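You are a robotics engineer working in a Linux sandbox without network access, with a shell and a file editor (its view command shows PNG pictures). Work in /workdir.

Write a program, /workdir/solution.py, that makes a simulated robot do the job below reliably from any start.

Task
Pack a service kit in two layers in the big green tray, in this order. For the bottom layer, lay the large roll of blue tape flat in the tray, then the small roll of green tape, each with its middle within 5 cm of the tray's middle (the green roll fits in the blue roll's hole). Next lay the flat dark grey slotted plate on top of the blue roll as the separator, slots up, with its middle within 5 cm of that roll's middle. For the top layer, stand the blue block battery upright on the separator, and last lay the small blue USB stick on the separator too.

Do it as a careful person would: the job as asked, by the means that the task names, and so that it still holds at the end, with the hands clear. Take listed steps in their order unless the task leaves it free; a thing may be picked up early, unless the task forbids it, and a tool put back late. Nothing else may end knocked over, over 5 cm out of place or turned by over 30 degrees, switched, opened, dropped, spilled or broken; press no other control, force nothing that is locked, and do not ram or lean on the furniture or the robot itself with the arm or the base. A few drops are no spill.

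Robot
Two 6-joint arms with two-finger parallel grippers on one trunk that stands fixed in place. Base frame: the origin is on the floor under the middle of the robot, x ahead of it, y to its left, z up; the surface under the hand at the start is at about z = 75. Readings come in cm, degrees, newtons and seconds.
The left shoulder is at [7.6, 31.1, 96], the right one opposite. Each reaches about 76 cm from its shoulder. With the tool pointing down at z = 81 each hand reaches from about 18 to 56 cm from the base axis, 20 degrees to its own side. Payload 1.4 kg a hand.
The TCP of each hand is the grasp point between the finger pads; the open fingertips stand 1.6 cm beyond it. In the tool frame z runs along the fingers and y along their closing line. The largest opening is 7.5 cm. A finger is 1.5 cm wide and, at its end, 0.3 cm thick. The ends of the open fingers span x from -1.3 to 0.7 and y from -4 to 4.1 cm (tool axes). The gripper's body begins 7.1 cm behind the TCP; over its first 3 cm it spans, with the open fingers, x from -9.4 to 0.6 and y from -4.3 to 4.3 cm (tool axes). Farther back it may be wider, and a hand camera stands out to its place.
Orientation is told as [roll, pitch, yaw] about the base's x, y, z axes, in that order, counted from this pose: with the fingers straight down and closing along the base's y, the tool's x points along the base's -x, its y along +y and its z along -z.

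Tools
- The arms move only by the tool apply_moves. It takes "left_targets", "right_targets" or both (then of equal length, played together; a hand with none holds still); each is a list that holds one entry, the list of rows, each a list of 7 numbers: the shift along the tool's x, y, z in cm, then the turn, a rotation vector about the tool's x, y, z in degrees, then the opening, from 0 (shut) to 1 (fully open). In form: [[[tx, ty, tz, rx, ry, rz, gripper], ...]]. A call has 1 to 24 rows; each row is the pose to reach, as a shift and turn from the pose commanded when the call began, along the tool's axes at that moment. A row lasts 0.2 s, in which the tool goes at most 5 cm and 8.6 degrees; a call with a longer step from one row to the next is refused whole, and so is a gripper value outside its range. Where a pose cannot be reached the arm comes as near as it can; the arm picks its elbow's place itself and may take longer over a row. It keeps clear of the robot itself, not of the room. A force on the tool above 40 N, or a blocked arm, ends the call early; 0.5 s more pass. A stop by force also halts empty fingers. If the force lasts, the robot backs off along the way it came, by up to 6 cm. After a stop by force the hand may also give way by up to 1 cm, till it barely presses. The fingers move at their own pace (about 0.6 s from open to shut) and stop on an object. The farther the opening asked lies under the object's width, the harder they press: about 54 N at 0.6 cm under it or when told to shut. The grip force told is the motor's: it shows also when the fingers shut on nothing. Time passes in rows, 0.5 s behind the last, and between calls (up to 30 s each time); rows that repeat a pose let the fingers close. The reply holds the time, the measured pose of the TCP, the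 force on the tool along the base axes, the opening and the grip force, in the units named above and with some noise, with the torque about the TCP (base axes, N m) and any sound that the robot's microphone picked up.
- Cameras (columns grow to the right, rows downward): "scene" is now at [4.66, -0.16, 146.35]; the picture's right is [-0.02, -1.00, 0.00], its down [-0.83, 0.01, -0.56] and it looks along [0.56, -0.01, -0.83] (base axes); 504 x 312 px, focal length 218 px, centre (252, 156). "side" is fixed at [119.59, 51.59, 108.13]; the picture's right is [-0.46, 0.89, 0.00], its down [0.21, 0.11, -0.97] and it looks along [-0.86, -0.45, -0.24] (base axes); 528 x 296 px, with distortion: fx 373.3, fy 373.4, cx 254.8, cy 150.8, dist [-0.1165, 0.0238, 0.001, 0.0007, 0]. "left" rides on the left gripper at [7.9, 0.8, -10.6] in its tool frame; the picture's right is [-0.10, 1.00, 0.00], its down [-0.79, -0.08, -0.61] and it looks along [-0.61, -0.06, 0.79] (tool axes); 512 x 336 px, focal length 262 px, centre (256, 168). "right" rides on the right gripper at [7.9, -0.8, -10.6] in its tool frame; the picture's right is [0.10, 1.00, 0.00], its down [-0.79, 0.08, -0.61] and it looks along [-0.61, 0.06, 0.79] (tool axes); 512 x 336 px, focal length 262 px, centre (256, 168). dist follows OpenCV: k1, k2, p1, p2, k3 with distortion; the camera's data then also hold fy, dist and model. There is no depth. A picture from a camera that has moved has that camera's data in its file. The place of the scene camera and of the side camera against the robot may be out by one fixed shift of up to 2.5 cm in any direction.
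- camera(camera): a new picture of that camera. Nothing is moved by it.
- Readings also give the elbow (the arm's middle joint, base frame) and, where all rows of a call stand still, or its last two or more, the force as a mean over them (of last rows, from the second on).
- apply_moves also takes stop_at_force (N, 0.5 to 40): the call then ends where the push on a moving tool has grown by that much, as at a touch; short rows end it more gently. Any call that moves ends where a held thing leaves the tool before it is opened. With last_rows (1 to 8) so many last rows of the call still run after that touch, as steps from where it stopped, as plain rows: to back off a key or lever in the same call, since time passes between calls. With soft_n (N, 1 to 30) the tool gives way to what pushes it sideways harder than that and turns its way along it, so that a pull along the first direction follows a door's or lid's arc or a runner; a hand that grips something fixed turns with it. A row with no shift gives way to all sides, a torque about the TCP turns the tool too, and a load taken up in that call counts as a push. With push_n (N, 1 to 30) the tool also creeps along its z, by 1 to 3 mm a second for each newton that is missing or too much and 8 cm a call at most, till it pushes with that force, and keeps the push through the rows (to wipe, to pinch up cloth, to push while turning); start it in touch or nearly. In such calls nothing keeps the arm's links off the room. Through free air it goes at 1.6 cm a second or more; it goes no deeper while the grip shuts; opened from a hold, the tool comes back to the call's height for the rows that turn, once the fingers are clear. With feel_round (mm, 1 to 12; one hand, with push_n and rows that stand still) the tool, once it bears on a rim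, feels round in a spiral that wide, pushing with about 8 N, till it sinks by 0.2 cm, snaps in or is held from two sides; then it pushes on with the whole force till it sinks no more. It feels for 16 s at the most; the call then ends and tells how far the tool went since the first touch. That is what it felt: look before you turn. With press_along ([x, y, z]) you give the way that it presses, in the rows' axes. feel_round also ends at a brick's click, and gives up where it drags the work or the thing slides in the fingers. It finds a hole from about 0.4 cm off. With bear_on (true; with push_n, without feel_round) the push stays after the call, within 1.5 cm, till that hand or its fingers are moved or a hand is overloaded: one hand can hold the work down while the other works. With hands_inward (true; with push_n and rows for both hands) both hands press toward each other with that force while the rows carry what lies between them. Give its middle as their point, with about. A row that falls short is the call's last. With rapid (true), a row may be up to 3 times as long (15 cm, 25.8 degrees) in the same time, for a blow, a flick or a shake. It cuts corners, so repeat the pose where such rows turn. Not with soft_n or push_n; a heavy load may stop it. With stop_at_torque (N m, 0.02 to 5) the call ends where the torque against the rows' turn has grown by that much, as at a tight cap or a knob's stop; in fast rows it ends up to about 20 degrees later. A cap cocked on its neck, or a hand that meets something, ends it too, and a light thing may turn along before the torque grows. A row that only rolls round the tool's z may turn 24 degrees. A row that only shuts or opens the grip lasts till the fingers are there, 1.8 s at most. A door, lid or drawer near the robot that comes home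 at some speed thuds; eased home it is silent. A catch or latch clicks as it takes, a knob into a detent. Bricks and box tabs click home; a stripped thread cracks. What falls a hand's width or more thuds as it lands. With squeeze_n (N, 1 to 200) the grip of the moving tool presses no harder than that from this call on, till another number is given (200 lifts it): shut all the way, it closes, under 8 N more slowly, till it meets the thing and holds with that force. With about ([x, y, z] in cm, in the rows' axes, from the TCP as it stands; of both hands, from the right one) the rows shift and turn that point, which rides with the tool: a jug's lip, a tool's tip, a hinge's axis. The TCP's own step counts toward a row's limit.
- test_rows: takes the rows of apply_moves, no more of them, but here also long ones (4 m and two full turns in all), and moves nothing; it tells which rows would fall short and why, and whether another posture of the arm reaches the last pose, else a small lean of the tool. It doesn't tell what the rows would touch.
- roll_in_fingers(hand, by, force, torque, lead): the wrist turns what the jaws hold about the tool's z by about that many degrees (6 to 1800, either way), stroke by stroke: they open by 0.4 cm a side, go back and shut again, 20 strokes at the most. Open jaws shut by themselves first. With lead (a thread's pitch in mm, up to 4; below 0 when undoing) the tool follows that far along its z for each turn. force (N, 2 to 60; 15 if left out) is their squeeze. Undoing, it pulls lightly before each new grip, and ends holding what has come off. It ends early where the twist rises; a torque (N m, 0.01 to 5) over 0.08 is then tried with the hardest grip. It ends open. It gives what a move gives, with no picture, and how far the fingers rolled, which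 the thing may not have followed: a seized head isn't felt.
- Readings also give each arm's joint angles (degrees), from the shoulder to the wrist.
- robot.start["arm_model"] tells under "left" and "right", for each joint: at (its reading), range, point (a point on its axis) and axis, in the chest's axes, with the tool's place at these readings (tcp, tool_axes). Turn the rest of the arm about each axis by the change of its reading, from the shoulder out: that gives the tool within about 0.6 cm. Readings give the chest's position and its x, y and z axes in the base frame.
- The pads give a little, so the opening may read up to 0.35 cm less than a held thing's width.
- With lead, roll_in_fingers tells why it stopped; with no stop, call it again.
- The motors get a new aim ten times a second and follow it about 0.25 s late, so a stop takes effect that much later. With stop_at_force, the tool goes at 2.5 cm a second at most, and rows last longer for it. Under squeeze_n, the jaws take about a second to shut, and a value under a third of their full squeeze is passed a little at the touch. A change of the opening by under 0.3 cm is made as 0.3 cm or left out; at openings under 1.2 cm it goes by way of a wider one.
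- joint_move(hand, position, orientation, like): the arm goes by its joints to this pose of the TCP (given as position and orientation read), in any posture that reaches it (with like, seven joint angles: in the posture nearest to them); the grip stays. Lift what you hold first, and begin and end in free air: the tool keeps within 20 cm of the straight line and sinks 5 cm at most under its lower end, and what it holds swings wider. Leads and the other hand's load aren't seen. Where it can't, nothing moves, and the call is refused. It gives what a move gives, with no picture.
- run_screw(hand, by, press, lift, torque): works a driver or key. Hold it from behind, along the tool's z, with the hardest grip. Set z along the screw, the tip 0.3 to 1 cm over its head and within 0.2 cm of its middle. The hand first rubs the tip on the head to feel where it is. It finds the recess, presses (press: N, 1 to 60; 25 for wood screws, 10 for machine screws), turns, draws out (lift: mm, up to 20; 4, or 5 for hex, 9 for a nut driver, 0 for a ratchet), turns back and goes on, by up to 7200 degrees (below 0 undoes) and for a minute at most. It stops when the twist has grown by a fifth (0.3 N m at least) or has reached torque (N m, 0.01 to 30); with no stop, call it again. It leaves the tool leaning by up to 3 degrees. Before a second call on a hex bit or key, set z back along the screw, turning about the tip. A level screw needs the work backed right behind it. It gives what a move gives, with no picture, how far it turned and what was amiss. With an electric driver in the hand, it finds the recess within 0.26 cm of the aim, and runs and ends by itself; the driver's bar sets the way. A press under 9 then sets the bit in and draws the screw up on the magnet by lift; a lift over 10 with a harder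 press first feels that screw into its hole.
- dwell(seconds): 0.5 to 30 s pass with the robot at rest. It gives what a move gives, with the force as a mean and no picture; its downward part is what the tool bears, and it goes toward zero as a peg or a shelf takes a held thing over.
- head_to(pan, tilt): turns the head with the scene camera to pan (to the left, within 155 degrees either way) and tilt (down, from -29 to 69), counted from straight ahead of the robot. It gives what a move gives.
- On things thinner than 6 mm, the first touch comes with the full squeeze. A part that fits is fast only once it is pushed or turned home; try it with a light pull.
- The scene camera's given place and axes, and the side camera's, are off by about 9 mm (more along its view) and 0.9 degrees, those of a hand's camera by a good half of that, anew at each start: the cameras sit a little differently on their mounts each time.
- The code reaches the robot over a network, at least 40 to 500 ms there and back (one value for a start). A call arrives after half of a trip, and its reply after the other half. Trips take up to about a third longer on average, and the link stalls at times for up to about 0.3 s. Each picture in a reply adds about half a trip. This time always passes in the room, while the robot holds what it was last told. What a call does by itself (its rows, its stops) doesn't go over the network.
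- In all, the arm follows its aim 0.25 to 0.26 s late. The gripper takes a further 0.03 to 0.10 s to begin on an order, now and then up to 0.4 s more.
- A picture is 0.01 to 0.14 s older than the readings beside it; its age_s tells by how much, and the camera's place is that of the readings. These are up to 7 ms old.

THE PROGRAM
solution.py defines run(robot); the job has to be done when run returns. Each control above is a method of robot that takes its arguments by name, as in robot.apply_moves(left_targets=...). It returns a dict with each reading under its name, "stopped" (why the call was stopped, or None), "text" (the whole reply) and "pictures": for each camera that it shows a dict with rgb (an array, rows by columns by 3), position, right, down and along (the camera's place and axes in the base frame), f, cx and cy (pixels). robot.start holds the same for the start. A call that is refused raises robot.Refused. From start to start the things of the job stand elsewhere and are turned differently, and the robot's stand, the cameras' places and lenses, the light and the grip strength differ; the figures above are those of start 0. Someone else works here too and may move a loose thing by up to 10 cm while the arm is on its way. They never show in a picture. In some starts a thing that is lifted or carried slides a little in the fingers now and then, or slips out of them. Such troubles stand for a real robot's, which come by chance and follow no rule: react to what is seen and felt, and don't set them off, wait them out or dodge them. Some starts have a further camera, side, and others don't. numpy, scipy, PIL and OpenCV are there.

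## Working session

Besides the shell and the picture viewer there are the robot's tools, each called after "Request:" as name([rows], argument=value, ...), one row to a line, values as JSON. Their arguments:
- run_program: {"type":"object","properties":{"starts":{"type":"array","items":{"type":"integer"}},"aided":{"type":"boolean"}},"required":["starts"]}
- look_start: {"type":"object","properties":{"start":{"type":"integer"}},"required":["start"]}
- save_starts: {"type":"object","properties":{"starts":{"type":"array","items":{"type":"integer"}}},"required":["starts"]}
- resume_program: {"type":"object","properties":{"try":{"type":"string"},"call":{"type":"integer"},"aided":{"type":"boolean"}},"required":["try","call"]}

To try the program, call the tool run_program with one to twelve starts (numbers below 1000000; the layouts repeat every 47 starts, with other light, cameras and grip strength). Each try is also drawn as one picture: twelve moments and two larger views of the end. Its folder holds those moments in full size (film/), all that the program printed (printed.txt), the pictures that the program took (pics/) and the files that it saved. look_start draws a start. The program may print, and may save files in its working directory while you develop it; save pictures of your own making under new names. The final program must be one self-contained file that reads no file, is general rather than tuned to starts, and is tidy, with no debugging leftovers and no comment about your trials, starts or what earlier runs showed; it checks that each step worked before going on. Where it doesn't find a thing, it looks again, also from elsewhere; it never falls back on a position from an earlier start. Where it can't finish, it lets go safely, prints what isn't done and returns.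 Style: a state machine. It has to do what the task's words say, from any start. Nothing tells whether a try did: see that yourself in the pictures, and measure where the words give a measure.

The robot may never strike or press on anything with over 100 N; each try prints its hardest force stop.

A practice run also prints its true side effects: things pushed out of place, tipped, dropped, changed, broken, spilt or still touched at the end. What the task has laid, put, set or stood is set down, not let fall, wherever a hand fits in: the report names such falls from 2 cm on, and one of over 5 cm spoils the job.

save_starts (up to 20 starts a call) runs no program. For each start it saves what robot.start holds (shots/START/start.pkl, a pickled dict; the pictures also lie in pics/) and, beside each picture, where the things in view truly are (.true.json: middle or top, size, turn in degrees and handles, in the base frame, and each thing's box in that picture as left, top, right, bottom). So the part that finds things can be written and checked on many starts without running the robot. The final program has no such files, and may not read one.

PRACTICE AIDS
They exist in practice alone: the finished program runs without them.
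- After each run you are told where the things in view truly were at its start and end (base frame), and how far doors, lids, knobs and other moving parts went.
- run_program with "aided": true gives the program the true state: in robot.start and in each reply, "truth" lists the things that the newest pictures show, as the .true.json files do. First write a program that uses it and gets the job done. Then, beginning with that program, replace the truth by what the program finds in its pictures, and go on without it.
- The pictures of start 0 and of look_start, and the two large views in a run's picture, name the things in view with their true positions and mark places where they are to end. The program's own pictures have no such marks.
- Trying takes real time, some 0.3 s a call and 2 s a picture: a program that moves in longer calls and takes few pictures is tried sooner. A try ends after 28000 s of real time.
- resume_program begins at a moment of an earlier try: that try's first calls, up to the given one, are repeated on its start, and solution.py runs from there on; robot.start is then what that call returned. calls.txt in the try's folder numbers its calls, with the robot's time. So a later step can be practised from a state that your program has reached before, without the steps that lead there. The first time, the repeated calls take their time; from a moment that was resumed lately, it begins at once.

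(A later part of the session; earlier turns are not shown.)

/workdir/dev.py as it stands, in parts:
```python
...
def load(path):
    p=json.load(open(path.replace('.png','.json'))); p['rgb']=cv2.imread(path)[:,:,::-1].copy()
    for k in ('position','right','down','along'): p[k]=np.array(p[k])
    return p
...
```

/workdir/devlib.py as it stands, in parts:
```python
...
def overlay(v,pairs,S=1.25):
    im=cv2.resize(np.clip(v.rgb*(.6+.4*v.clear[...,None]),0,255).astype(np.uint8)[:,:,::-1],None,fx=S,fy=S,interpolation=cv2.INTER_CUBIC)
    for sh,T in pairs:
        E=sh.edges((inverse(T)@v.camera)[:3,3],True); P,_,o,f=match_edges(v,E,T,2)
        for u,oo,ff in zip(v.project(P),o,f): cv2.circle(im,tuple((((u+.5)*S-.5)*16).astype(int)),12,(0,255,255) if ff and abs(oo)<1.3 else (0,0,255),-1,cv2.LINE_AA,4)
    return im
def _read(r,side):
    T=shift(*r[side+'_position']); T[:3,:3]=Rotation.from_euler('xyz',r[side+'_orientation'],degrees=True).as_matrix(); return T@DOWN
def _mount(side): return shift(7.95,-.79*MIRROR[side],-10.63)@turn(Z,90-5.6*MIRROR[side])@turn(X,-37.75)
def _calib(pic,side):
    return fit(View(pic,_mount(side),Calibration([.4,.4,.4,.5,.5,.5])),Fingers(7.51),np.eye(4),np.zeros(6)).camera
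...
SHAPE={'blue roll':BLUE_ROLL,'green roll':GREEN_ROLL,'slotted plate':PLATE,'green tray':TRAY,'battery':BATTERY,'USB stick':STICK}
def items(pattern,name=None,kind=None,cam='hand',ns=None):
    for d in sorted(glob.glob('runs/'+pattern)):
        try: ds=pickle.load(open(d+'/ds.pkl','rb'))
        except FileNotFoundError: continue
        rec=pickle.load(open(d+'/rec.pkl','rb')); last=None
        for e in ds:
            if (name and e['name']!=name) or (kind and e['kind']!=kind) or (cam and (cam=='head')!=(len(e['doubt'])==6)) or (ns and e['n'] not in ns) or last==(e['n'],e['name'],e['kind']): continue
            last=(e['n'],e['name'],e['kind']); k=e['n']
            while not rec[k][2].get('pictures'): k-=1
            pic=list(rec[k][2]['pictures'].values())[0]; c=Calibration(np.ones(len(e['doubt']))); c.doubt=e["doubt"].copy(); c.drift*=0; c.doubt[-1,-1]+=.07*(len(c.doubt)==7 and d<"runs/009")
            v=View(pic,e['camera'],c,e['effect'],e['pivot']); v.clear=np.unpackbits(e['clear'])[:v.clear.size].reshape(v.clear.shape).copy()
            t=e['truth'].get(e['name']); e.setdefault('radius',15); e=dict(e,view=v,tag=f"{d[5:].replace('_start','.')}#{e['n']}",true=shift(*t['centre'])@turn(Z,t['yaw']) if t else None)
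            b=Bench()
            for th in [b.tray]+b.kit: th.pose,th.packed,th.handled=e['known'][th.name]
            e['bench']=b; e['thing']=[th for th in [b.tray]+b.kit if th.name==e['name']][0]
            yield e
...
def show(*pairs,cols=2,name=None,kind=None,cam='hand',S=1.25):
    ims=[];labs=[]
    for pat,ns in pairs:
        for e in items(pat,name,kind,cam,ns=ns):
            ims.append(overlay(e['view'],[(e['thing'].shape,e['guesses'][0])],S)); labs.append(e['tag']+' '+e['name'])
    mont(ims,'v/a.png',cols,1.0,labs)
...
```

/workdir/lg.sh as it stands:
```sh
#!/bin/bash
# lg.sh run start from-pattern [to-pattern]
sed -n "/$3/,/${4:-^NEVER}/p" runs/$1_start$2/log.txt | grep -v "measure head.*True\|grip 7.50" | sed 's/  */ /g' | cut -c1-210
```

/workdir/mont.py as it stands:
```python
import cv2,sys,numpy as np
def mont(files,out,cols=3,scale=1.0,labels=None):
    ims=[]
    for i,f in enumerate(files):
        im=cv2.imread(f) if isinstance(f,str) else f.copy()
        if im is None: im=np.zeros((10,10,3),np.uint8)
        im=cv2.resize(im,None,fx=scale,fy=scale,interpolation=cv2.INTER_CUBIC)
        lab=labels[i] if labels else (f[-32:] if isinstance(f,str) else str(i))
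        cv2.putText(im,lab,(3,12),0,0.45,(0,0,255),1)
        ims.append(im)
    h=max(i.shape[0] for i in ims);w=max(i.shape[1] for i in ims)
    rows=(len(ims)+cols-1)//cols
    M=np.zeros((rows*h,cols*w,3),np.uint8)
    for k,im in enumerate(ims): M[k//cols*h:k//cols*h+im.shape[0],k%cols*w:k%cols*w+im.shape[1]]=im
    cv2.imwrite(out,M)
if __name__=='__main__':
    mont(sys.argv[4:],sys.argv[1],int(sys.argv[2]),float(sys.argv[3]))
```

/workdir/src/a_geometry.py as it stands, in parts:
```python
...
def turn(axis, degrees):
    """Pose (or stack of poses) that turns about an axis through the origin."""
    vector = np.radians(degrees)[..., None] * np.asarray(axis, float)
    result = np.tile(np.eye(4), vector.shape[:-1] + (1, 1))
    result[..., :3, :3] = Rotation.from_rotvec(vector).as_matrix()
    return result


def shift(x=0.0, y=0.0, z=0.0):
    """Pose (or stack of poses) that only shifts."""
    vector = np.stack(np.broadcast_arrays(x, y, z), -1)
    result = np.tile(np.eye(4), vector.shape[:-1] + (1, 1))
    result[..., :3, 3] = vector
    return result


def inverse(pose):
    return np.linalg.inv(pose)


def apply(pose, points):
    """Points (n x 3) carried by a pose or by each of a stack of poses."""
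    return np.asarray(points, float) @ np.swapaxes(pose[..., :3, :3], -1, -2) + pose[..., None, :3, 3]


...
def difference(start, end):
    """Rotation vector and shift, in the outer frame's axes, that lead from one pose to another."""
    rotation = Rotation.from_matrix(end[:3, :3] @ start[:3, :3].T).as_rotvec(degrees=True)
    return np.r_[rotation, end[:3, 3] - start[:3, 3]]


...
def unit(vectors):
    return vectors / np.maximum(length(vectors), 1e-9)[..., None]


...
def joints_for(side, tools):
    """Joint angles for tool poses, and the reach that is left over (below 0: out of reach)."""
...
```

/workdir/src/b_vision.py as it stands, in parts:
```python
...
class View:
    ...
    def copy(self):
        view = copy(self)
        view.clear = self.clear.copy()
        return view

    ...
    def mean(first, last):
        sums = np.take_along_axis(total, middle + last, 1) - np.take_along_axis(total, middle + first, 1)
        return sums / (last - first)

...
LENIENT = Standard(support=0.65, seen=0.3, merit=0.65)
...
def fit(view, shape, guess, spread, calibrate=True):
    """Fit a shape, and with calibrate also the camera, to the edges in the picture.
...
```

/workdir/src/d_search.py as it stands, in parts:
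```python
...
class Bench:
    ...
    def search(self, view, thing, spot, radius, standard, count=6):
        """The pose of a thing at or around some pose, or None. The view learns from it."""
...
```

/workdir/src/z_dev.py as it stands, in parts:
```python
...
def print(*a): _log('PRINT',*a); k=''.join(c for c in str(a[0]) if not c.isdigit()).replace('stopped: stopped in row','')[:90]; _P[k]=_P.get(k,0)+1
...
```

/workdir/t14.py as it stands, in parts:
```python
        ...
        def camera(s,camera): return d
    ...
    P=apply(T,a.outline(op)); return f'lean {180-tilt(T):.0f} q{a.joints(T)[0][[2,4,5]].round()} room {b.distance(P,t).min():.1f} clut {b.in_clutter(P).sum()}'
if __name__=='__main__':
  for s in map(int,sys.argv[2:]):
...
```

```bash
cd /workdir && ./lg.sh 024 207 "VERIFY battery" | grep -v "RECOVER\|SURVEY\|INSPECT\|PLAN" | cut -c1-190; ./lg.sh 024 205 "INSPECT slotted" "CARRY" | head -30
```

```text
[208] VERIFY battery
[213] measure hand slotted plate True 0.91/0.9/0.86/1 [55.9 8.35 78.4 ] yaw 55 tilt 0 ERR [0.7 0.35 0. ] yaw 180 truetilt 0
[213] measure hand battery True 0.89/1.0/0.92/0 [56.67 12.2 81.3 ] yaw 43 tilt 0 ERR [0.77 0.2 0. ] yaw 169 truetilt 0
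[213] PRINT battery, verify: it is not seen to lie as it should
[219] measure hand battery True 0.94/1.0/0.90/0 [55.93 11.65 81.3 ] yaw 54 tilt 0 ERR [ 0.03 -0.35 0. ] yaw 180 truetilt 0
[224] measure hand USB stick True 0.98/1.0/0.89/0 [ 71.56 -13.57 75.45] yaw 136 tilt 0 ERR [ 0.26 -0.07 0.05] yaw 2 truetilt 0
[224] plan right cost 6.12 lean 45.00 w 5.80 open 7.50 skew 0.00 q [ 9.8 79.39 31.43 24.61 64.72 -30.15] [ 28.81 59.01 62.17 19.62 57.37 -41.46] place [-2.77 -2.85 0.95]
[224] GRASP USB stick
[228] confirm USB stick True 1.00/1.0/1.00/0 [ 72.93 -13.51 75.45] yaw 134 tilt 0 ERR [ 1.63 -0.01 0.05] yaw 0 truetilt 0
[228] PRINT USB stick, grasp: the right arm does not reach there
[235] measure hand USB stick True 1.00/1.0/0.96/0 [ 72.97 -14.65 75.45] yaw -45 tilt 0 ERR [ 1.67 -1.15 0.05] yaw -179 truetilt 0
[235] tug cost 4.96 [ 74.16 -14.64 76.55] [-5.5 0. 0. ] lean 45.00 [ 12.9 81.02 29.76 19.59 78.49 -43.75]
[235] TUG USB stick
[239] confirm USB stick True 1.00/1.0/0.94/0 [ 74.13 -14.22 75.45] yaw -46 tilt 0 ERR [ 2.83 -0.72 0.05] yaw -180 truetilt 0
[239] PRINT USB stick, tug: the right arm does not reach there
[247] measure hand USB stick True 0.95/1.0/0.93/0 [ 72.15 -13.8 75.45] yaw 135 tilt 0 ERR [ 0.85 -0.3 0.05] yaw 1 truetilt 0
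[247] tug cost 7.20 [ 71.73 -12.2 76.55] [-0. -5.5 0. ] lean 45.00 [11.39 77.48 36.96 16.3 76.64 14.58]
[247] TUG USB stick
[251] confirm USB stick True 0.93/1.0/0.97/0 [ 72.98 -13.55 75.45] yaw 136 tilt 0 ERR [ 1.68 -0.05 0.05] yaw 2 truetilt 0
[252] STOP stopped in row 6 (right hand): the force on the tool passed its limit at 40 N (the readings are from after the stop); the commanded pose is now the measured one [26.14, 41.8, 100.
[252] PRINT USB stick, tug: stopped in row 6 (right hand): the force on the tool passed its limit at 40 N (the readings are from after the stop); the commanded pose is now the measured one
[260] measure hand USB stick True 1.00/1.0/0.89/0 [ 72.07 -14. 75.45] yaw 143 tilt 0 ERR [ 0.67 -0.3 0.05] yaw 1 truetilt 0
[260] tug cost 6.61 [ 74.71 -14.64 76.63] [-5.5 0. 0. ] lean 40.00 [ 8.26 81.33 32.31 21. 84.93 83.14]
[260] TUG USB stick
[264] confirm USB stick True 1.00/1.0/0.93/0 [ 73.21 -13.76 75.45] yaw 141 tilt 0 ERR [ 1.81 -0.06 0.05] yaw -1 truetilt 0
[264] PRINT USB stick, tug: the right arm does not reach there
[272] measure hand USB stick True 1.00/1.0/1.00/0 [ 73.25 -15.09 75.45] yaw -36 tilt 0 ERR [ 1.85 -1.39 0.05] yaw -178 truetilt 0
[272] tug cost 6.00 [ 71.76 -12.76 76.55] [-0. -5.5 0. ] lean 45.00 [ 12.99 75.63 40.1 14.94 77.95 -13.08]
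[272] TUG USB stick
[276] confirm USB stick True 1.00/1.0/0.95/0 [ 73.6 -14.36 75.45] yaw -37 tilt 0 ERR [ 2.2 -0.66 0.05] yaw -179 truetilt 0
[281] settle [ 0.06 -0.04 0.41]
[291] touch [ 0.21 -0.08 0.17 0.07 0.04 0.23]
[300] measure hand USB stick True 1.00/1.0/0.90/0 [ 73.41 -18.56 75.45] yaw 151 tilt 0 ERR [ 2.61 -1.36 0.05] yaw -1 truetilt 0
[300] plan right cost 5.03 lean 45.00 w 1.76 open 6.57 skew 24.00 q [12.11 73.84 43.46 13.61 99.84 9.44] [ 40.25 58.01 65.2 10.73 109.1 20.05] place [-0.49 -3.01 0.95]
[300] GRASP USB stick
[304] confirm USB stick False 0.95/1.0/0.92/0 [ 71.48 -17.44 75.45] yaw 152 tilt 0 ERR [ 0.68 -0.24 0.05] yaw -0 truetilt 0
[304] PRINT USB stick, grasp: it is no longer where it was
[312] measure hand USB stick True 0.93/1.0/0.96/0 [ 71.37 -17.73 75.45] yaw 152 tilt 0 ERR [ 0.57 -0.53 0.05] yaw 0 truetilt 0
[312] tug cost 5.35 [ 73.74 -19.85 76.55] [-4.76 2.75 0. ] lean 45.00 [ 10.35 74.45 43.34 11.82 87.84 -32.9 ]
[312] TUG USB stick
[316] confirm USB stick True 1.00/1.0/0.92/0 [ 71.79 -17.56 75.45] yaw 152 tilt 0 ERR [ 0.99 -0.36 0.05] yaw -0 truetilt 0
[321] settle [ 0.01 -0.01 -0.58]
[336] touch [ 0.04 -0.35 -0.01 0.15 -0.03 -0.24]
[345] measure hand USB stick True 1.00/1.0/0.89/0 [ 69.45 -16.79 75.45] yaw -39 tilt 0 ERR [ 0.95 -1.59 0.05] yaw -179 truetilt 0
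[345] plan right cost 3.92 lean 42.50 w 5.80 open 7.50 skew 0.00 q [ 6.37 73.92 40.73 26.86 59.9 -38.86] [ 34.4 52.22 75.76 5.85 74.84 -17.82] place [-2.5 -0.7 0.95]
[345] GRASP USB stick
[349] confirm USB stick True 1.00/1.0/0.96/0 [ 70.47 -16.09 75.45] yaw -39 tilt 0 ERR [ 1.97 -0.89 0.05] yaw -179 truetilt 0
[350] PRINT USB stick, grasp: the right arm does not follow its aim
[351] STOP stopped in row 1 (right hand): the force on the tool passed its limit at 40 N (the readings are from after the stop); the commanded pose is now the measured one [26.13, 41.8, 100.
[351] PRINT USB stick, survey: stopped in row 1 (right hand): the force on the tool passed its limit at 40 N (the readings are from after the stop); the commanded pose is now the measured on
[358] measure hand USB stick True 0.98/1.0/0.89/0 [ 69.2 -15.62 75.45] yaw 141 tilt 0 ERR [ 0.7 -0.42 0.05] yaw 1 truetilt 0
[358] tug cost 5.58 [ 71.59 -17.87 76.63] [-4.76 2.75 0. ] lean 40.00 [10.29 75.15 38.56 20.84 86.66 -4.53]
[358] TUG USB stick
[360] PRINT USB stick, tug: the right arm does not follow its aim
[368] measure hand USB stick True 1.00/1.0/0.98/0 [ 69.68 -16.62 75.45] yaw -39 tilt 0 ERR [ 1.18 -1.42 0.05] yaw -179 truetilt 0
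[368] tug cost 5.36 [ 70.49 -20.12 76.63] [-2.75 4.76 0. ] lean 40.00 [ 12.63 70.97 47.91 16.74 98.47 -20.38]
[368] TUG USB stick
[370] PRINT USB stick, tug: the right arm does not follow its aim
[378] measure hand USB stick True 1.00/1.0/0.89/0 [ 70.45 -16.13 75.45] yaw 140 tilt 0 ERR [ 1.95 -0.93 0.05] yaw -0 truetilt 0
[378] tug cost 6.22 [ 73.01 -18.57 76.71] [-4.76 2.75 0. ] lean 35.00 [ 11.07 79.7 29.6 31.37 79.2 -75.85]
[378] TUG USB stick
[382] STOP stopped (right hand): the force on the tool passed its limit at 40 N (the readings are from after the stop); the commanded pose is now the measured one [26.14, 41.8, 100.18] [71.8
[383] confirm USB stick False none [ 70.45 -16.13 75.45] yaw 140 tilt 0 ERR [ 1.95 -0.93 0.05] yaw -0 truetilt 0
[383] PRINT USB stick, tug: it is no longer where it was
[391] measure hand USB stick True 0.98/1.0/0.93/0 [ 69.1 -15.62 75.45] yaw 142 tilt 0 ERR [ 0.6 -0.42 0.05] yaw 2 truetilt 0
[391] tug cost 5.93 [ 71.47 -17.62 76.63] [-4.76 2.75 0. ] lean 40.00 [10.39 72.06 45.46 17.72 96.28 37.18]
[391] TUG USB stick
[395] confirm USB stick True 1.00/0.5/0.57/0 [ 69.21 -15.44 75.45] yaw 139 tilt 0 ERR [ 0.71 -0.24 0.05] yaw -1 truetilt 0
[400] settle [ 0.12 0. -0.26]
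[411] touch [ 0.4 -0.89 -0.24 0.21 0.07 0.54]
[419] measure hand USB stick True 1.00/1.0/0.92/0 [ 66.17 -13.54 75.45] yaw 142 tilt 0 ERR [ 0.77 -0.24 0.05] yaw 2 truetilt 0
[419] plan right cost 3.39 lean 35.00 w 5.80 open 7.50 skew 0.00 q [ 11.53 69.9 45.2 31.26 66.38 -37.04] [ 32.97 59.48 57.4 24.63 75.81 -20.53] place [-2.5 -2.8 0.95]
[419] GRASP USB stick
[423] confirm USB stick True 1.00/1.0/0.93/0 [ 66.13 -13.26 75.45] yaw 141 tilt 0 ERR [0.73 0.04 0.05] yaw 1 truetilt 0
[427] settle [-0.05 -0.07 -0.16]
[432] settle [-0.12 -0.02 -1.06]
[448] touch [ 0.07 -0.61 -0.16 0.05 -0.05 -0.27]
[449] PRINT USB stick, grasp: the right arm does not follow its aim
[450] PRINT USB stick, recover: the right arm does not follow its aim
[457] measure hand USB stick True 1.00/1.0/0.84/0 [ 67.8 -14.47 75.45] yaw 141 tilt 0 ERR [ 1.9 -0.87 0.05] yaw 0 truetilt 0
[457] tug cost 6.44 [ 70.39 -14.9 76.63] [-5.5 0. 0. ] lean 40.00 [15.13 73.82 40.68 21.15 98.25 9.97]
[457] TUG USB stick
[461] confirm USB stick False none [ 67.8 -14.47 75.45] yaw 141 tilt 0 ERR [ 1.9 -0.87 0.05] yaw 0 truetilt 0
[461] PRINT USB stick, tug: it is no longer where it was
[461] FINISH USB stick
[464] PRINT Not done: the USB stick is not packed.
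[464] cal [-0. 0.01 -0.03 -1.1 1.48 1.18 -0.27]
[464] cal [ 0.05 0.25 0.3 4.93 2. 2.47 -0.22]
[464] final green tray [57.48 9.75 78.5 ] yaw -12 tilt 0 ERR [ 0.28 -0.25 0. ] yaw 0 truetilt 0
[464] final blue roll [55.48 8.2 76.65] yaw -57 tilt 0 ERR [ 0.18 -0.2 0.05] yaw 82 truetilt 0
[464] final green roll [54.98 8.1 76.35] yaw -57 tilt 0 ERR [ 0.18 -0.2 0.05] yaw 35 truetilt 0
[464] final slotted plate [55.9 8.35 78.4 ] yaw 55 tilt 0 ERR [0.7 0.35 0. ] yaw 180 truetilt 0
[464] final battery [55.93 11.65 81.3 ] yaw 54 tilt 0 ERR [ 0.03 -0.35 0. ] yaw 180 truetilt 0
[464] final USB stick [ 67.8 -14.47 75.45] yaw 141 tilt 0 ERR [ 1.9 -0.87 0.05] yaw 0 truetilt 0
[464] cpu 108.51
[103] INSPECT slotted plate
[106] measure hand slotted plate True 1.00/0.9/0.92/4 [ 37.71 -36.6 75.5 ] yaw -23 tilt 0 ERR [ 0.31 0.4 -0. ] yaw -175 truetilt 0
[106] PLAN slotted plate
[106] plan right cost 4.29 lean 30.00 w 4.80 open 6.70 skew 0.00 q [ -8.34 16.9 144.41 -11.84 99.61 11.94] [ 39.38 60.67 56.89 32.01 84.29 -15.01] place [-0. 0. 1.75]
[106] GRASP slotted plate
[110] confirm slotted plate True 0.99/0.6/0.61/4 [ 37.51 -37.12 75.5 ] yaw -27 tilt 0 ERR [ 0.11 -0.12 -0. ] yaw -179 truetilt 0
[111] settle [-0.03 0.03 0.03]
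[112] settle [0.06 0.03 0.06]
[120] touch [-0.16 0.37 -0.06 -0.07 -0. -0.1 ]
[121] STOP stopped in row 1 (right hand): the force on the tool passed its limit at 40 N (the readings are from after the stop); the commanded pose is now the measured one [26.05, 42.04, 100.11] [37.1, -37.04, 
[121] PRINT slotted plate, grasp: stopped in row 1 (right hand): the force on the tool passed its limit at 40 N (the readings are from after the stop); the commanded pose is now the measured one
[121] RECOVER slotted plate
[122] grip 6.38 6.38
[122] SURVEY slotted plate
[125] INSPECT slotted plate
[129] measure hand slotted plate True 1.00/0.9/0.88/0 [ 37.64 -36.98 75.5 ] yaw -27 tilt 0 ERR [ 0.14 0.02 -0. ] yaw -179 truetilt 0
[129] PLAN slotted plate
[129] plan right cost 5.81 lean 30.00 w 4.80 open 6.70 skew 0.00 q [ -7.99 17.05 144.48 -11.83 101.48 11.83] [ 39.68 61.03 56.44 31.82 84.46 -18.23] place [-0. 0. 1.75]
[129] GRASP slotted plate
[133] confirm slotted plate True 0.99/0.6/0.63/0 [ 37.63 -37.1 75.5 ] yaw -27 tilt 0 ERR [ 0.13 -0.1 0. ] yaw -179 truetilt 0
[134] settle [ 0.06 -0.04 0.12]
[135] settle [-0.02 0.02 -0.02]
[144] touch [-0.2 -0.31 -0.08 0.01 0.03 -0.14]
[145] grip 0.00 4.78
[145] CARRY slotted plate
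```

View /workdir/runs/024_start207/film.png

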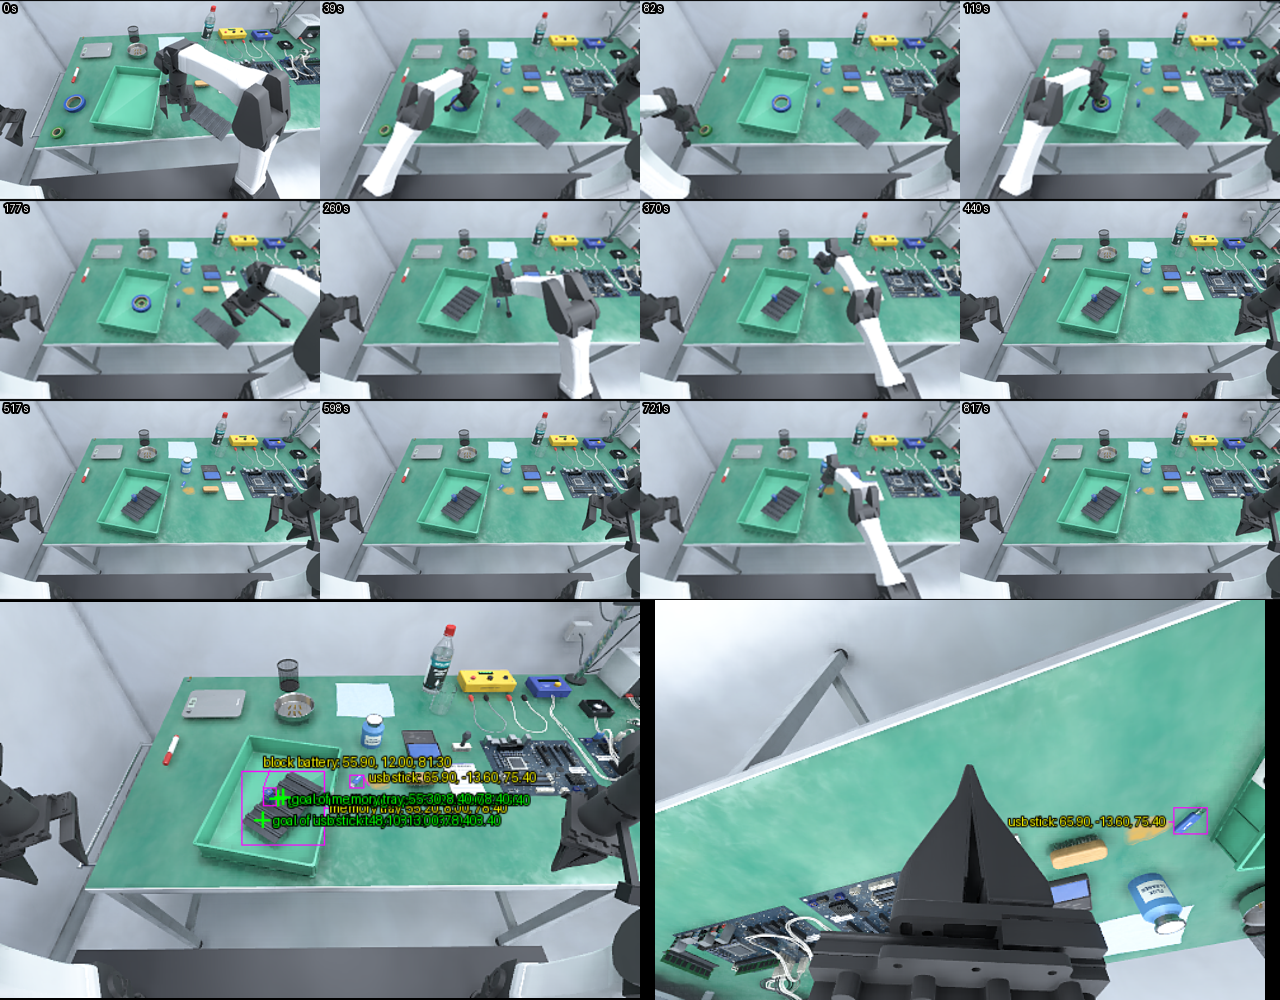

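```bash
cd /workdir && ./lg.sh 024 207 "INSPECT slotted" "VERIFY battery" | grep -v "RECOVER\|SURVEY\|INSPECT\|PLAN" | cut -c1-190; grep -h "\] cal" runs/02[1-4]_*/log.txt | sed 's/.*cal//' | tr -d '[]' | python3 -c "
import sys,numpy as np
A=np.loadtxt(sys.stdin); np.set_printoptions(precision=2,suppress=True)
for a in (A[::2],A[1::2]): print(a.mean(0),a.std(0),a.min(0),a.max(0))"; sed -n 95,177p src/a_geometry.py
```

```text
[112] measure hand slotted plate True 0.74/1.0/0.92/4 [ 42.02 -30.41 75.5 ] yaw -45 tilt 0 ERR [ 0.92 0.89 -0. ] yaw -177 truetilt 0
[112] plan right cost 8.56 lean 35.00 w 4.80 open 6.70 skew 0.00 q [ 8.19 22.27 135.16 -4.85 117.4 47.69] [ 36.9 64.73 50.1 26.82 79.67 -15.15] place [-0. 0. 1.75]
[112] GRASP slotted plate
[116] confirm slotted plate False none [ 42.02 -30.41 75.5 ] yaw -45 tilt 0 ERR [ 0.92 0.89 -0. ] yaw -177 truetilt 0
[116] PRINT slotted plate, grasp: it is no longer where it was
[123] measure hand slotted plate True 1.00/0.9/0.89/1 [ 41.31 -31.03 75.5 ] yaw -46 tilt 0 ERR [0.21 0.27 0. ] yaw -178 truetilt 0
[123] plan right cost 10.27 lean 35.00 w 4.80 open 6.70 skew 0.00 q [ 7.25 20.81 137.52 -6.33 116.98 46.62] [ 37.01 64. 51.46 25.64 79.35 -16.01] place [-0. 0. 1.75]
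[123] GRASP slotted plate
[127] confirm slotted plate True 0.98/0.9/0.60/2 [ 41.23 -31.36 75.5 ] yaw -48 tilt 0 ERR [ 0.13 -0.06 0. ] yaw -180 truetilt 0
[128] settle [-0. 0.04 -0.04]
[129] settle [0.05 0.11 0.07]
[139] touch [-0.98 -0.32 -0.08 0.05 -0.08 -0.26]
[140] grip 0.00 4.79
[140] CARRY slotted plate
[143] SET_DOWN slotted plate
[145] heldfit 0.91/0.8/0.59/0 d [-1.62 1. 0.1 -0.12 -0.2 -0.21] [55.26 7.49 80.66] yaw 55 tilt 3 ERR [0.36 0.39 0.26] yaw -179 truetilt 4
[150] settle [ 0.08 -0.01 0.15]
[152] heldfit 0.89/0.8/0.56/0 d [-0.02 0.12 -0.16 0.14 0.18 -0.01] [55.55 8.41 79.44] yaw 55 tilt 0 ERR [0.45 0.51 0.34] yaw 180 truetilt 1
[154] settle [ 0.04 -0. 0.01]
[164] touch [ 1.4 -1.52 -0.09 0.21 0.09 0.35]
[165] grip 6.39 6.38
[166] VERIFY slotted plate
[171] measure hand slotted plate True 0.94/1.0/0.98/2 [55.81 8.02 78.4 ] yaw 55 tilt 0 ERR [0.61 0.02 0. ] yaw 180 truetilt 0
[176] measure hand battery True 1.00/1.0/0.95/0 [ 54.81 -12.48 77.4 ] yaw 7 tilt 0 ERR [ 0.11 0.02 -0. ] yaw -179 truetilt 0
[176] plan right cost 2.84 lean 40.00 w 1.70 open 4.30 skew 0.00 q [ 22.95 39.46 103.53 -7.41 99.6 9.41] [ 38.89 62.67 49.58 23.3 79.45 -15.04] place [1.5 1.75 2.9 ]
[176] GRASP battery
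[180] confirm battery True 0.98/0.9/0.86/0 [ 54.84 -12.4 77.4 ] yaw 6 tilt 0 ERR [ 0.14 0.1 -0. ] yaw -180 truetilt 0
[181] settle [-0.07 -0.06 0.06]
[182] settle [-0.06 -0.03 -0.01]
[183] grip 0.00 1.66
[183] CARRY battery
[186] SET_DOWN battery
[188] heldfit 0.90/0.6/0.86/0 d [ 0.07 0.04 1.82 -0.13 -0.25 -0.44] [55.01 9.55 83.01] yaw 56 tilt 1 ERR [0.11 0.05 0.71] yaw -179 truetilt 13
[188] measure hand slotted plate True 0.99/0.6/0.59/2 [55.76 8.37 78.4 ] yaw 55 tilt 0 ERR [0.56 0.37 0. ] yaw 180 truetilt 0
[193] settle [ 0.04 -0.01 -0.02]
[195] heldfit 0.93/0.6/0.87/0 d [-0.05 -0.25 -0.13 0.09 0.14 -0.11] [55.26 10.76 82.44] yaw 55 tilt 0 ERR [0.36 0.06 0.34] yaw -179 truetilt 14
[195] measure hand slotted plate True 0.98/0.6/0.55/0 [55.73 8.28 78.4 ] yaw 55 tilt 0 ERR [0.53 0.28 0. ] yaw 180 truetilt 0
[197] settle [-0.01 -0.07 -0.05]
[206] touch [ 2. -2.43 -0.16 0.22 0.15 0.55]
[207] grip 3.26 3.26
[208] VERIFY battery
[-0.    0.08  0.07  0.37  0.36  0.42 -0.21] [0.01 0.08 0.1  2.03 1.39 1.25 0.1 ] [-0.02 -0.11 -0.16 -4.6  -3.17 -2.38 -0.5 ] [ 0.01  0.36  0.3   4.1   3.12  3.48 -0.04]
[ 0.01  0.09  0.05  0.05  0.4  -0.26 -0.21] [0.02 0.06 0.11 1.95 1.29 2.35 0.14] [-0.05 -0.02 -0.23 -4.14 -2.84 -5.64 -0.64] [0.13 0.25 0.3  4.93 2.93 5.21 0.06]
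    rotation, _ = Rotation.align_vectors([Z], [pose[:3, :3] @ upright_axis(pose)])
    return nudge(np.r_[rotation.as_rotvec(degrees=True), 0, 0, 0], pose[:3, 3]) @ pose


def apart(first, second):
    """Level distance between two poses."""
    return length(first[..., :2, 3] - second[..., :2, 3])


def grid(*ranges):
    """All combinations of some ranges, as one array for each range."""
    return np.array(np.meshgrid(*ranges, indexing="ij"), float).reshape(len(ranges), -1)


def box_points(half, counts=(2, 2, 2)):
    return grid(*(np.linspace(-size, size, count) for size, count in zip(half, counts))).T


def box_frame(half, counts):
    """Points along the edges of a box."""
    points = box_points(half, counts)
    return points[np.isclose(abs(points), half).sum(1) > 1]


def circle(count):
    return turn(Z, np.arange(count) * 360 / count)[:, :3, 0]


def outside(excess):
    """Signed distance from a box, given how far points lie beyond its faces along each axis."""
    return length(np.maximum(excess, 0)) + np.minimum(excess.max(-1), 0)


def hand_pose(heading, lean):
    """Tool orientation with a level closing line whose fingers lean from down towards a heading."""
    return turn(Z, heading) @ turn(-Y, lean) @ DOWN


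# ---------------------------------------------------------------------------------- kinematics

MIRROR = {"left": -1.0, "right": 1.0}
ARM_BASE = {"left": np.array([6.0, 30.0, 96.0]), "right": np.array([6.0, -30.0, 96.0])}
JOINT_RANGE = np.array([[-100, 75], [-88, 118], [2, 160], [-88, 88], [2, 178], [-118, 118]])
SHOULDER_OFFSET, UPPER_ARM, FOREARM, ELBOW_OFFSET = 2.0, 26.4, 25.22, 13.76
WRIST_LINK, HAND_LINK, FINGER_OFFSET = 7.39, 16.64, 4.4


def joints_for(side, tools):
    """Joint angles for tool poses, and the reach that is left over (below 0: out of reach)."""
    mirror = MIRROR[side]
    x, y, z, place = (tools[..., :3, k] for k in range(4))
    wrist = place - HAND_LINK * z - FINGER_OFFSET * x - ARM_BASE[side]
    outward = unit(wrist * [1, 1, 0])
    pitch = np.arctan2((z * outward).sum(-1), z[..., 2]) % (2 * np.pi)
    far = (wrist * outward).sum(-1) - SHOULDER_OFFSET - WRIST_LINK * np.sin(pitch)
    high = wrist[..., 2] - WRIST_LINK * np.cos(pitch)
    cosine = (far ** 2 + high ** 2 - UPPER_ARM ** 2 - FOREARM ** 2) / (2 * UPPER_ARM * FOREARM)
    bend = np.arccos(np.clip(cosine, -1, 1))
    shoulder = np.arctan2(far, high) - np.arctan2(FOREARM * np.sin(bend), UPPER_ARM + FOREARM * np.cos(bend))
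    elbow = bend + np.radians(ELBOW_OFFSET)
    hinge = np.sin(pitch)[..., None] * Z - np.cos(pitch)[..., None] * outward
    sideways = np.arcsin(np.clip((z * np.cross(Z, outward)).sum(-1), -1, 1))
    roll = np.arctan2((hinge * y).sum(-1), -(hinge * x).sum(-1))
    angles = [mirror * np.radians(bearing(wrist)), shoulder, elbow, pitch - shoulder - elbow,
              np.pi / 2 - mirror * sideways, mirror * roll]
    return np.degrees(np.stack(angles, -1)), UPPER_ARM + FOREARM - np.hypot(far, high)


def tool_at(side, joints):
    """Tool poses for joint angles."""
    mirror = MIRROR[side]
    base, shoulder, elbow, pitch, sideways, roll = np.moveaxis(joints, -1, 0)
    return (shift(*ARM_BASE[side]) @ turn(Z, mirror * base) @ shift(x=SHOULDER_OFFSET)
            @ turn(Y, shoulder) @ shift(z=UPPER_ARM) @ turn(Y, elbow - ELBOW_OFFSET) @ shift(z=FOREARM)
            @ turn(Y, pitch + ELBOW_OFFSET) @ shift(z=WRIST_LINK) @ turn(X, mirror * (sideways - 90))
            @ turn(Z, mirror * roll) @ shift(FINGER_OFFSET, 0, HAND_LINK))


def jacobian(side, tool):
    """Turn and shift of the tool for one degree of each joint."""
    joints = joints_for(side, tool)[0]
    start = tool_at(side, joints)
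    return 10 * np.array([difference(start, moved) for moved in tool_at(side, joints + 0.1 * np.eye(6))]).T
```

```bash
cd /workdir && ls *.py | tr '\n' ' '; python3 -c "
from devlib import *
show(('024_start207',[112,116,188,224,228,235]),cols=2,kind='rest')
rec=pickle.load(open('runs/024_start207/rec.pkl','rb'))
print(rec[228][2]['truth'])"
```

```text
calls.py dev.py devlib.py ed.py exp1.py exp2.py exp3.py exp4.py fake.py mont.py moved.py replay.py solution.py t1.py t10.py t11.py t12.py t13.py t14.py t15.py t16.py t17.py t18.py t19.py t2.py t20.py t21.py t22.py t22b.py t23.py t24.py t25.py t26.py t27.py t28.py t29.py t3.py t30.py t31.py t32.py t33.py t34.py t35.py t4.py t40.py t41.py t42.py t5.py t6.py t7.py t8.py t9.py tab.py tab2.py tch.py tdn.py tr.py [{'name': 'masking tape', 'centre': [55.3, 8.4, 76.6], 'size': [11.2, 11.2, 2.5], 'yaw': -139.0, 'tilt': 0, 'foot_top_z': [75.4, 77.9]}, {'name': 'pass crate', 'top': [57.2, 10.0, 75.4], 'size': [39.2, 29.2], 'yaw': -12.0}, {'name': 'insulating tape', 'centre': [54.8, 8.3, 76.3], 'size': [6.2, 6.2, 1.9], 'yaw': -92.0, 'tilt': 0, 'foot_top_z': [75.4, 77.3]}, {'name': 'memory tray', 'centre': [55.2, 8.0, 78.4], 'size': [12.0, 22.5, 1.0], 'yaw': -125.0, 'tilt': 0, 'foot_top_z': [77.9, 78.9]}, {'name': 'block battery', 'centre': [55.9, 12.0, 81.3], 'size': [2.6, 1.8, 4.8], 'yaw': -126.0, 'tilt': 0, 'foot_top_z': [78.9, 83.8]}, {'name': 'usb stick', 'centre': [71.3, -13.5, 75.4], 'size': [5.8, 1.8, 0.9], 'yaw': 134.0, 'tilt': 0, 'foot_top_z': [75.0, 75.9]}, {'name': 'flux cleaner wick pot', 'centre': [84.0, -20.0, 79.9], 'size': [7.2, 7.2, 9.8], 'yaw': 180.0, 'tilt': 0, 'foot_top_z': [75.0, 84.8]}, {'name': 'bench brush', 'centre': [65.0, -33.0, 76.7], 'size': [9.5, 3.6, 3.4], 'yaw': -90.0, 'tilt': 0, 'foot_top_z': [75.0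, 78.4]}, {'name': 'ink pad', 'centre': [82.0, -37.0, 75.8], 'size': [11.0, 14.4, 1.6], 'yaw': -90.0, 'tilt': 0, 'foot_top_z': [75.0, 76.6]}, {'name': 'pass tray', 'centre': [57.2, 10.0, 78.5], 'size': [40.0, 30.0, 7.0], 'yaw': -12.0, 'tilt': 0, 'foot_top_z': [75.0, 82.0]}, {'name': 'lot book', 'centre': [65.5, -47.0, 75.3], 'size': [10.0, 15.0, 0.7], 'yaw': -90.0, 'tilt': 0, 'foot_top_z': [75.0, 75.7]}, {'name': 'brass standoff', 'centre': [97.9, 4.8, 76.7], 'size': [2.6, 0.7, 0.6], 'yaw': -155.0, 'tilt': 0, 'foot_top_z': [76.4, 77.0]}, {'name': 'brass standoff', 'centre': [97.9, 6.9, 76.7], 'size': [2.6, 0.7, 0.6], 'yaw': -173.0, 'tilt': 0, 'foot_top_z': [76.4, 77.0]}, {'name': 'brass standoff', 'centre': [97.9, 9.0, 76.7], 'size': [2.6, 0.7, 0.6], 'yaw': 169.0, 'tilt': 0, 'foot_top_z': [76.4, 77.0]}, {'name': 'steel parts dish', 'centre': [100.0, 7.0, 77.1], 'size': [15.0, 14.6, 4.2], 'yaw': 180.0, 'tilt': 0, 'foot_top_z': [75.0, 79.2]}, {'name': 'brass standoff', 'centre': [101.5, 4.9, 76.7], 'size': [2.6, 0.7, 0.6], 'yaw': -164.0, 'tilt': 0, 'foot_top_z': [76.4, 77.0]}]
```

View /workdir/v/a.png

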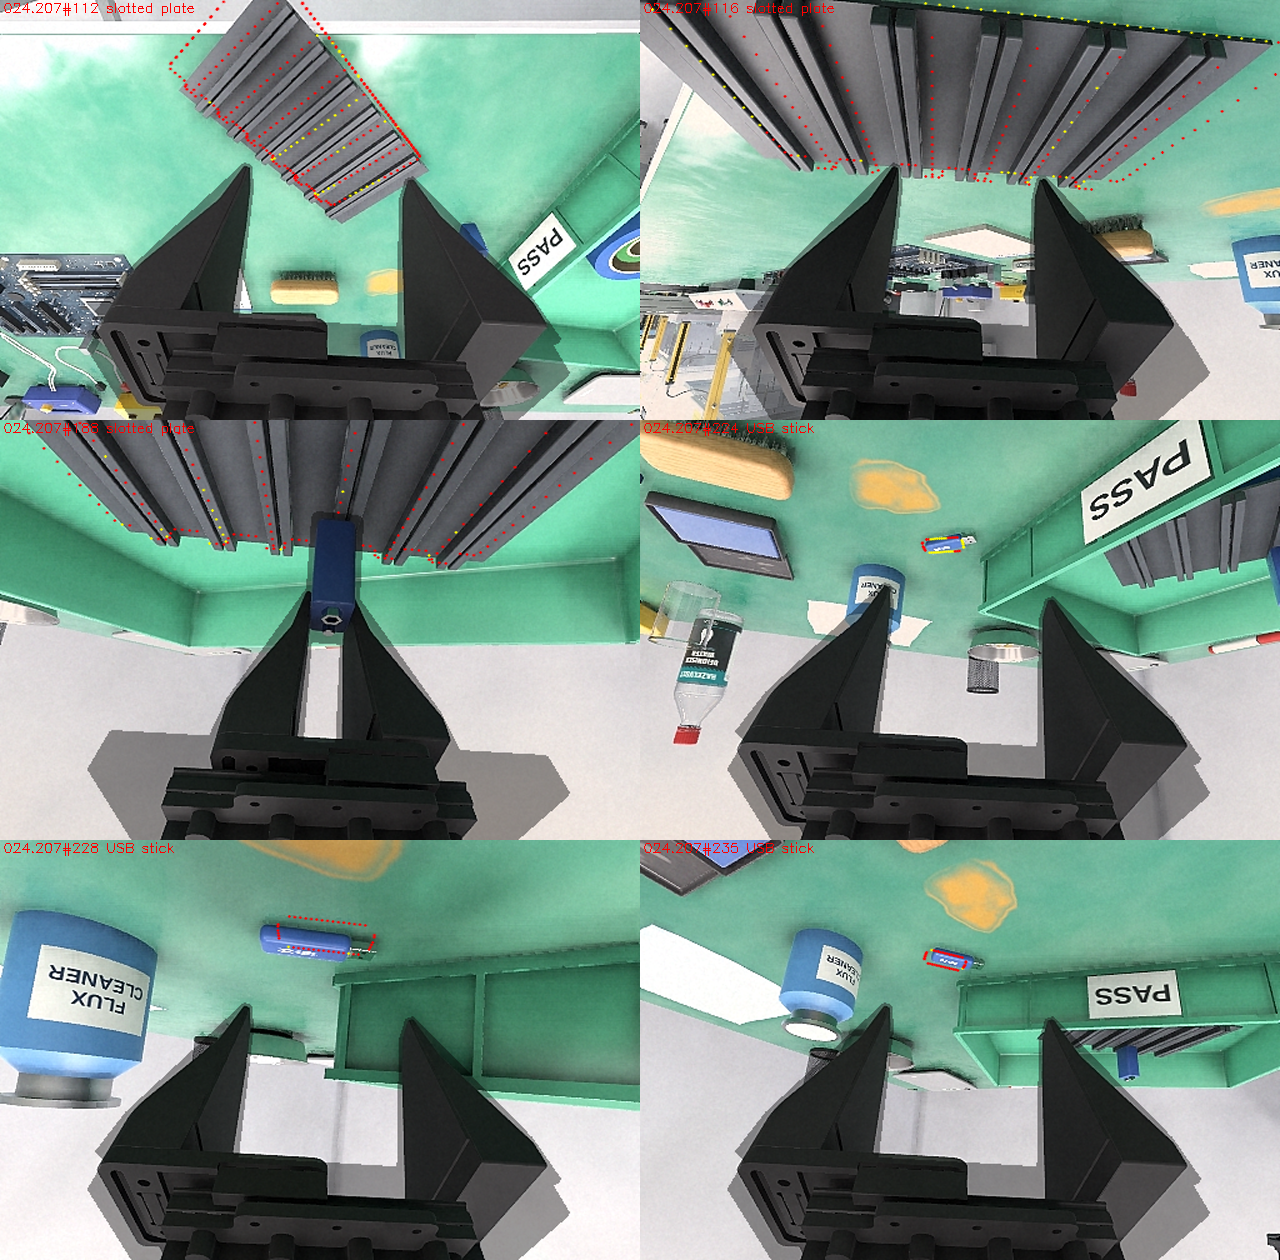

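```bash
cd /workdir && cat > t43.py <<'E'
import sys
from devlib import *
class Multi:
    step=1.2
    def __init__(s,parts,origin): s.parts=[(sh,inverse(origin)@T) for sh,T in parts]
    def edges(s,eye,fine):
        out=[]
        for sh,T in s.parts:
            E=sh.edges(apply(inverse(T),eye[None])[0],fine).copy(); E[:,:3]=apply(T,E[:,:3]); E[:,3:6]=E[:,3:6]@T[:3,:3].T; E[:,6:9]=E[:,6:9]@T[:3,:3].T; out.append(E)
        return np.vstack(out)
def truepose(e,n):
    t=e['truth'][n]; T=shift(*t['centre'])@turn(Z,t['yaw']); T[2,3]=t['foot_top_z'][0]+SHAPE[n].half[2]; return T
if __name__=='__main__':
  d=sys.argv[1]; rec=pickle.load(open(f'runs/{d}/rec.pkl','rb')); M=_calib(rec[0][2]['pictures']['right'],'right'); print('mount',difference(_mount('right'),M))
  ims=[];labs=[];done=set()
  for e in items(d,kind='rest'):
    if e['name'] in('blue roll','green roll') or e['n'] in done: continue
    done.add(e['n'])
    v=e['view']; cam0=v.camera.copy(); r=rec[e['n']-1][2]; T=_read(r,'right'); q=joints_for('right',T)[0]
    o=truepose(e,e['name']); sh=Multi([(SHAPE[n],truepose(e,n)) for n in {e['name'],'green tray'}],o)
    p=e['bench'].search(copy(v),e['thing'],e['guesses'][0],e['radius'],LENIENT)
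    if p is None: continue
    best=None
    v.doubt=np.diag([2,2,2,.7,.7,.7])**2; v.effect=np.eye(6); v.pivot=o[:3,3]
    ray=unit(o[:3,3]-cam0[:3,3])
    for a in (0,.5,1):
        dl=(o-p)[:3,3]; v.camera=shift(*(dl-a*(dl@ray)*ray))@cam0
        f=fit(v,sh,o,np.zeros(6))
        if not best or f.support>best.support: best=f
    tool=best.camera@inverse(M)
    print(e['n'],e['name'][:5],f'{best.support:.2f}','q',q.round(),'off',(joints_for('right',tool)[0]-q).round(1),'true-belief',difference(cam0@inverse(M),tool).round(1),'true-read',difference(T,tool).round(1))
    v.camera=best.camera; ims.append(overlay(v,[(sh,o)],1.0)); labs.append(e['tag'])
  mont(ims[10:19],'v/a.png',3,1.0,labs[10:19])
E
python3 t43.py 024_start207
```

```text
Traceback (most recent call last):
  File "/workdir/t43.py", line 14, in <module>
    d=sys.argv[1]; rec=pickle.load(open(f'runs/{d}/rec.pkl','rb')); M=_calib(rec[0][2]['pictures']['right'],'right'); print('mount',difference(_mount('right'),M))
                                                                      ^^^^^^
NameError: name '_calib' is not defined
```

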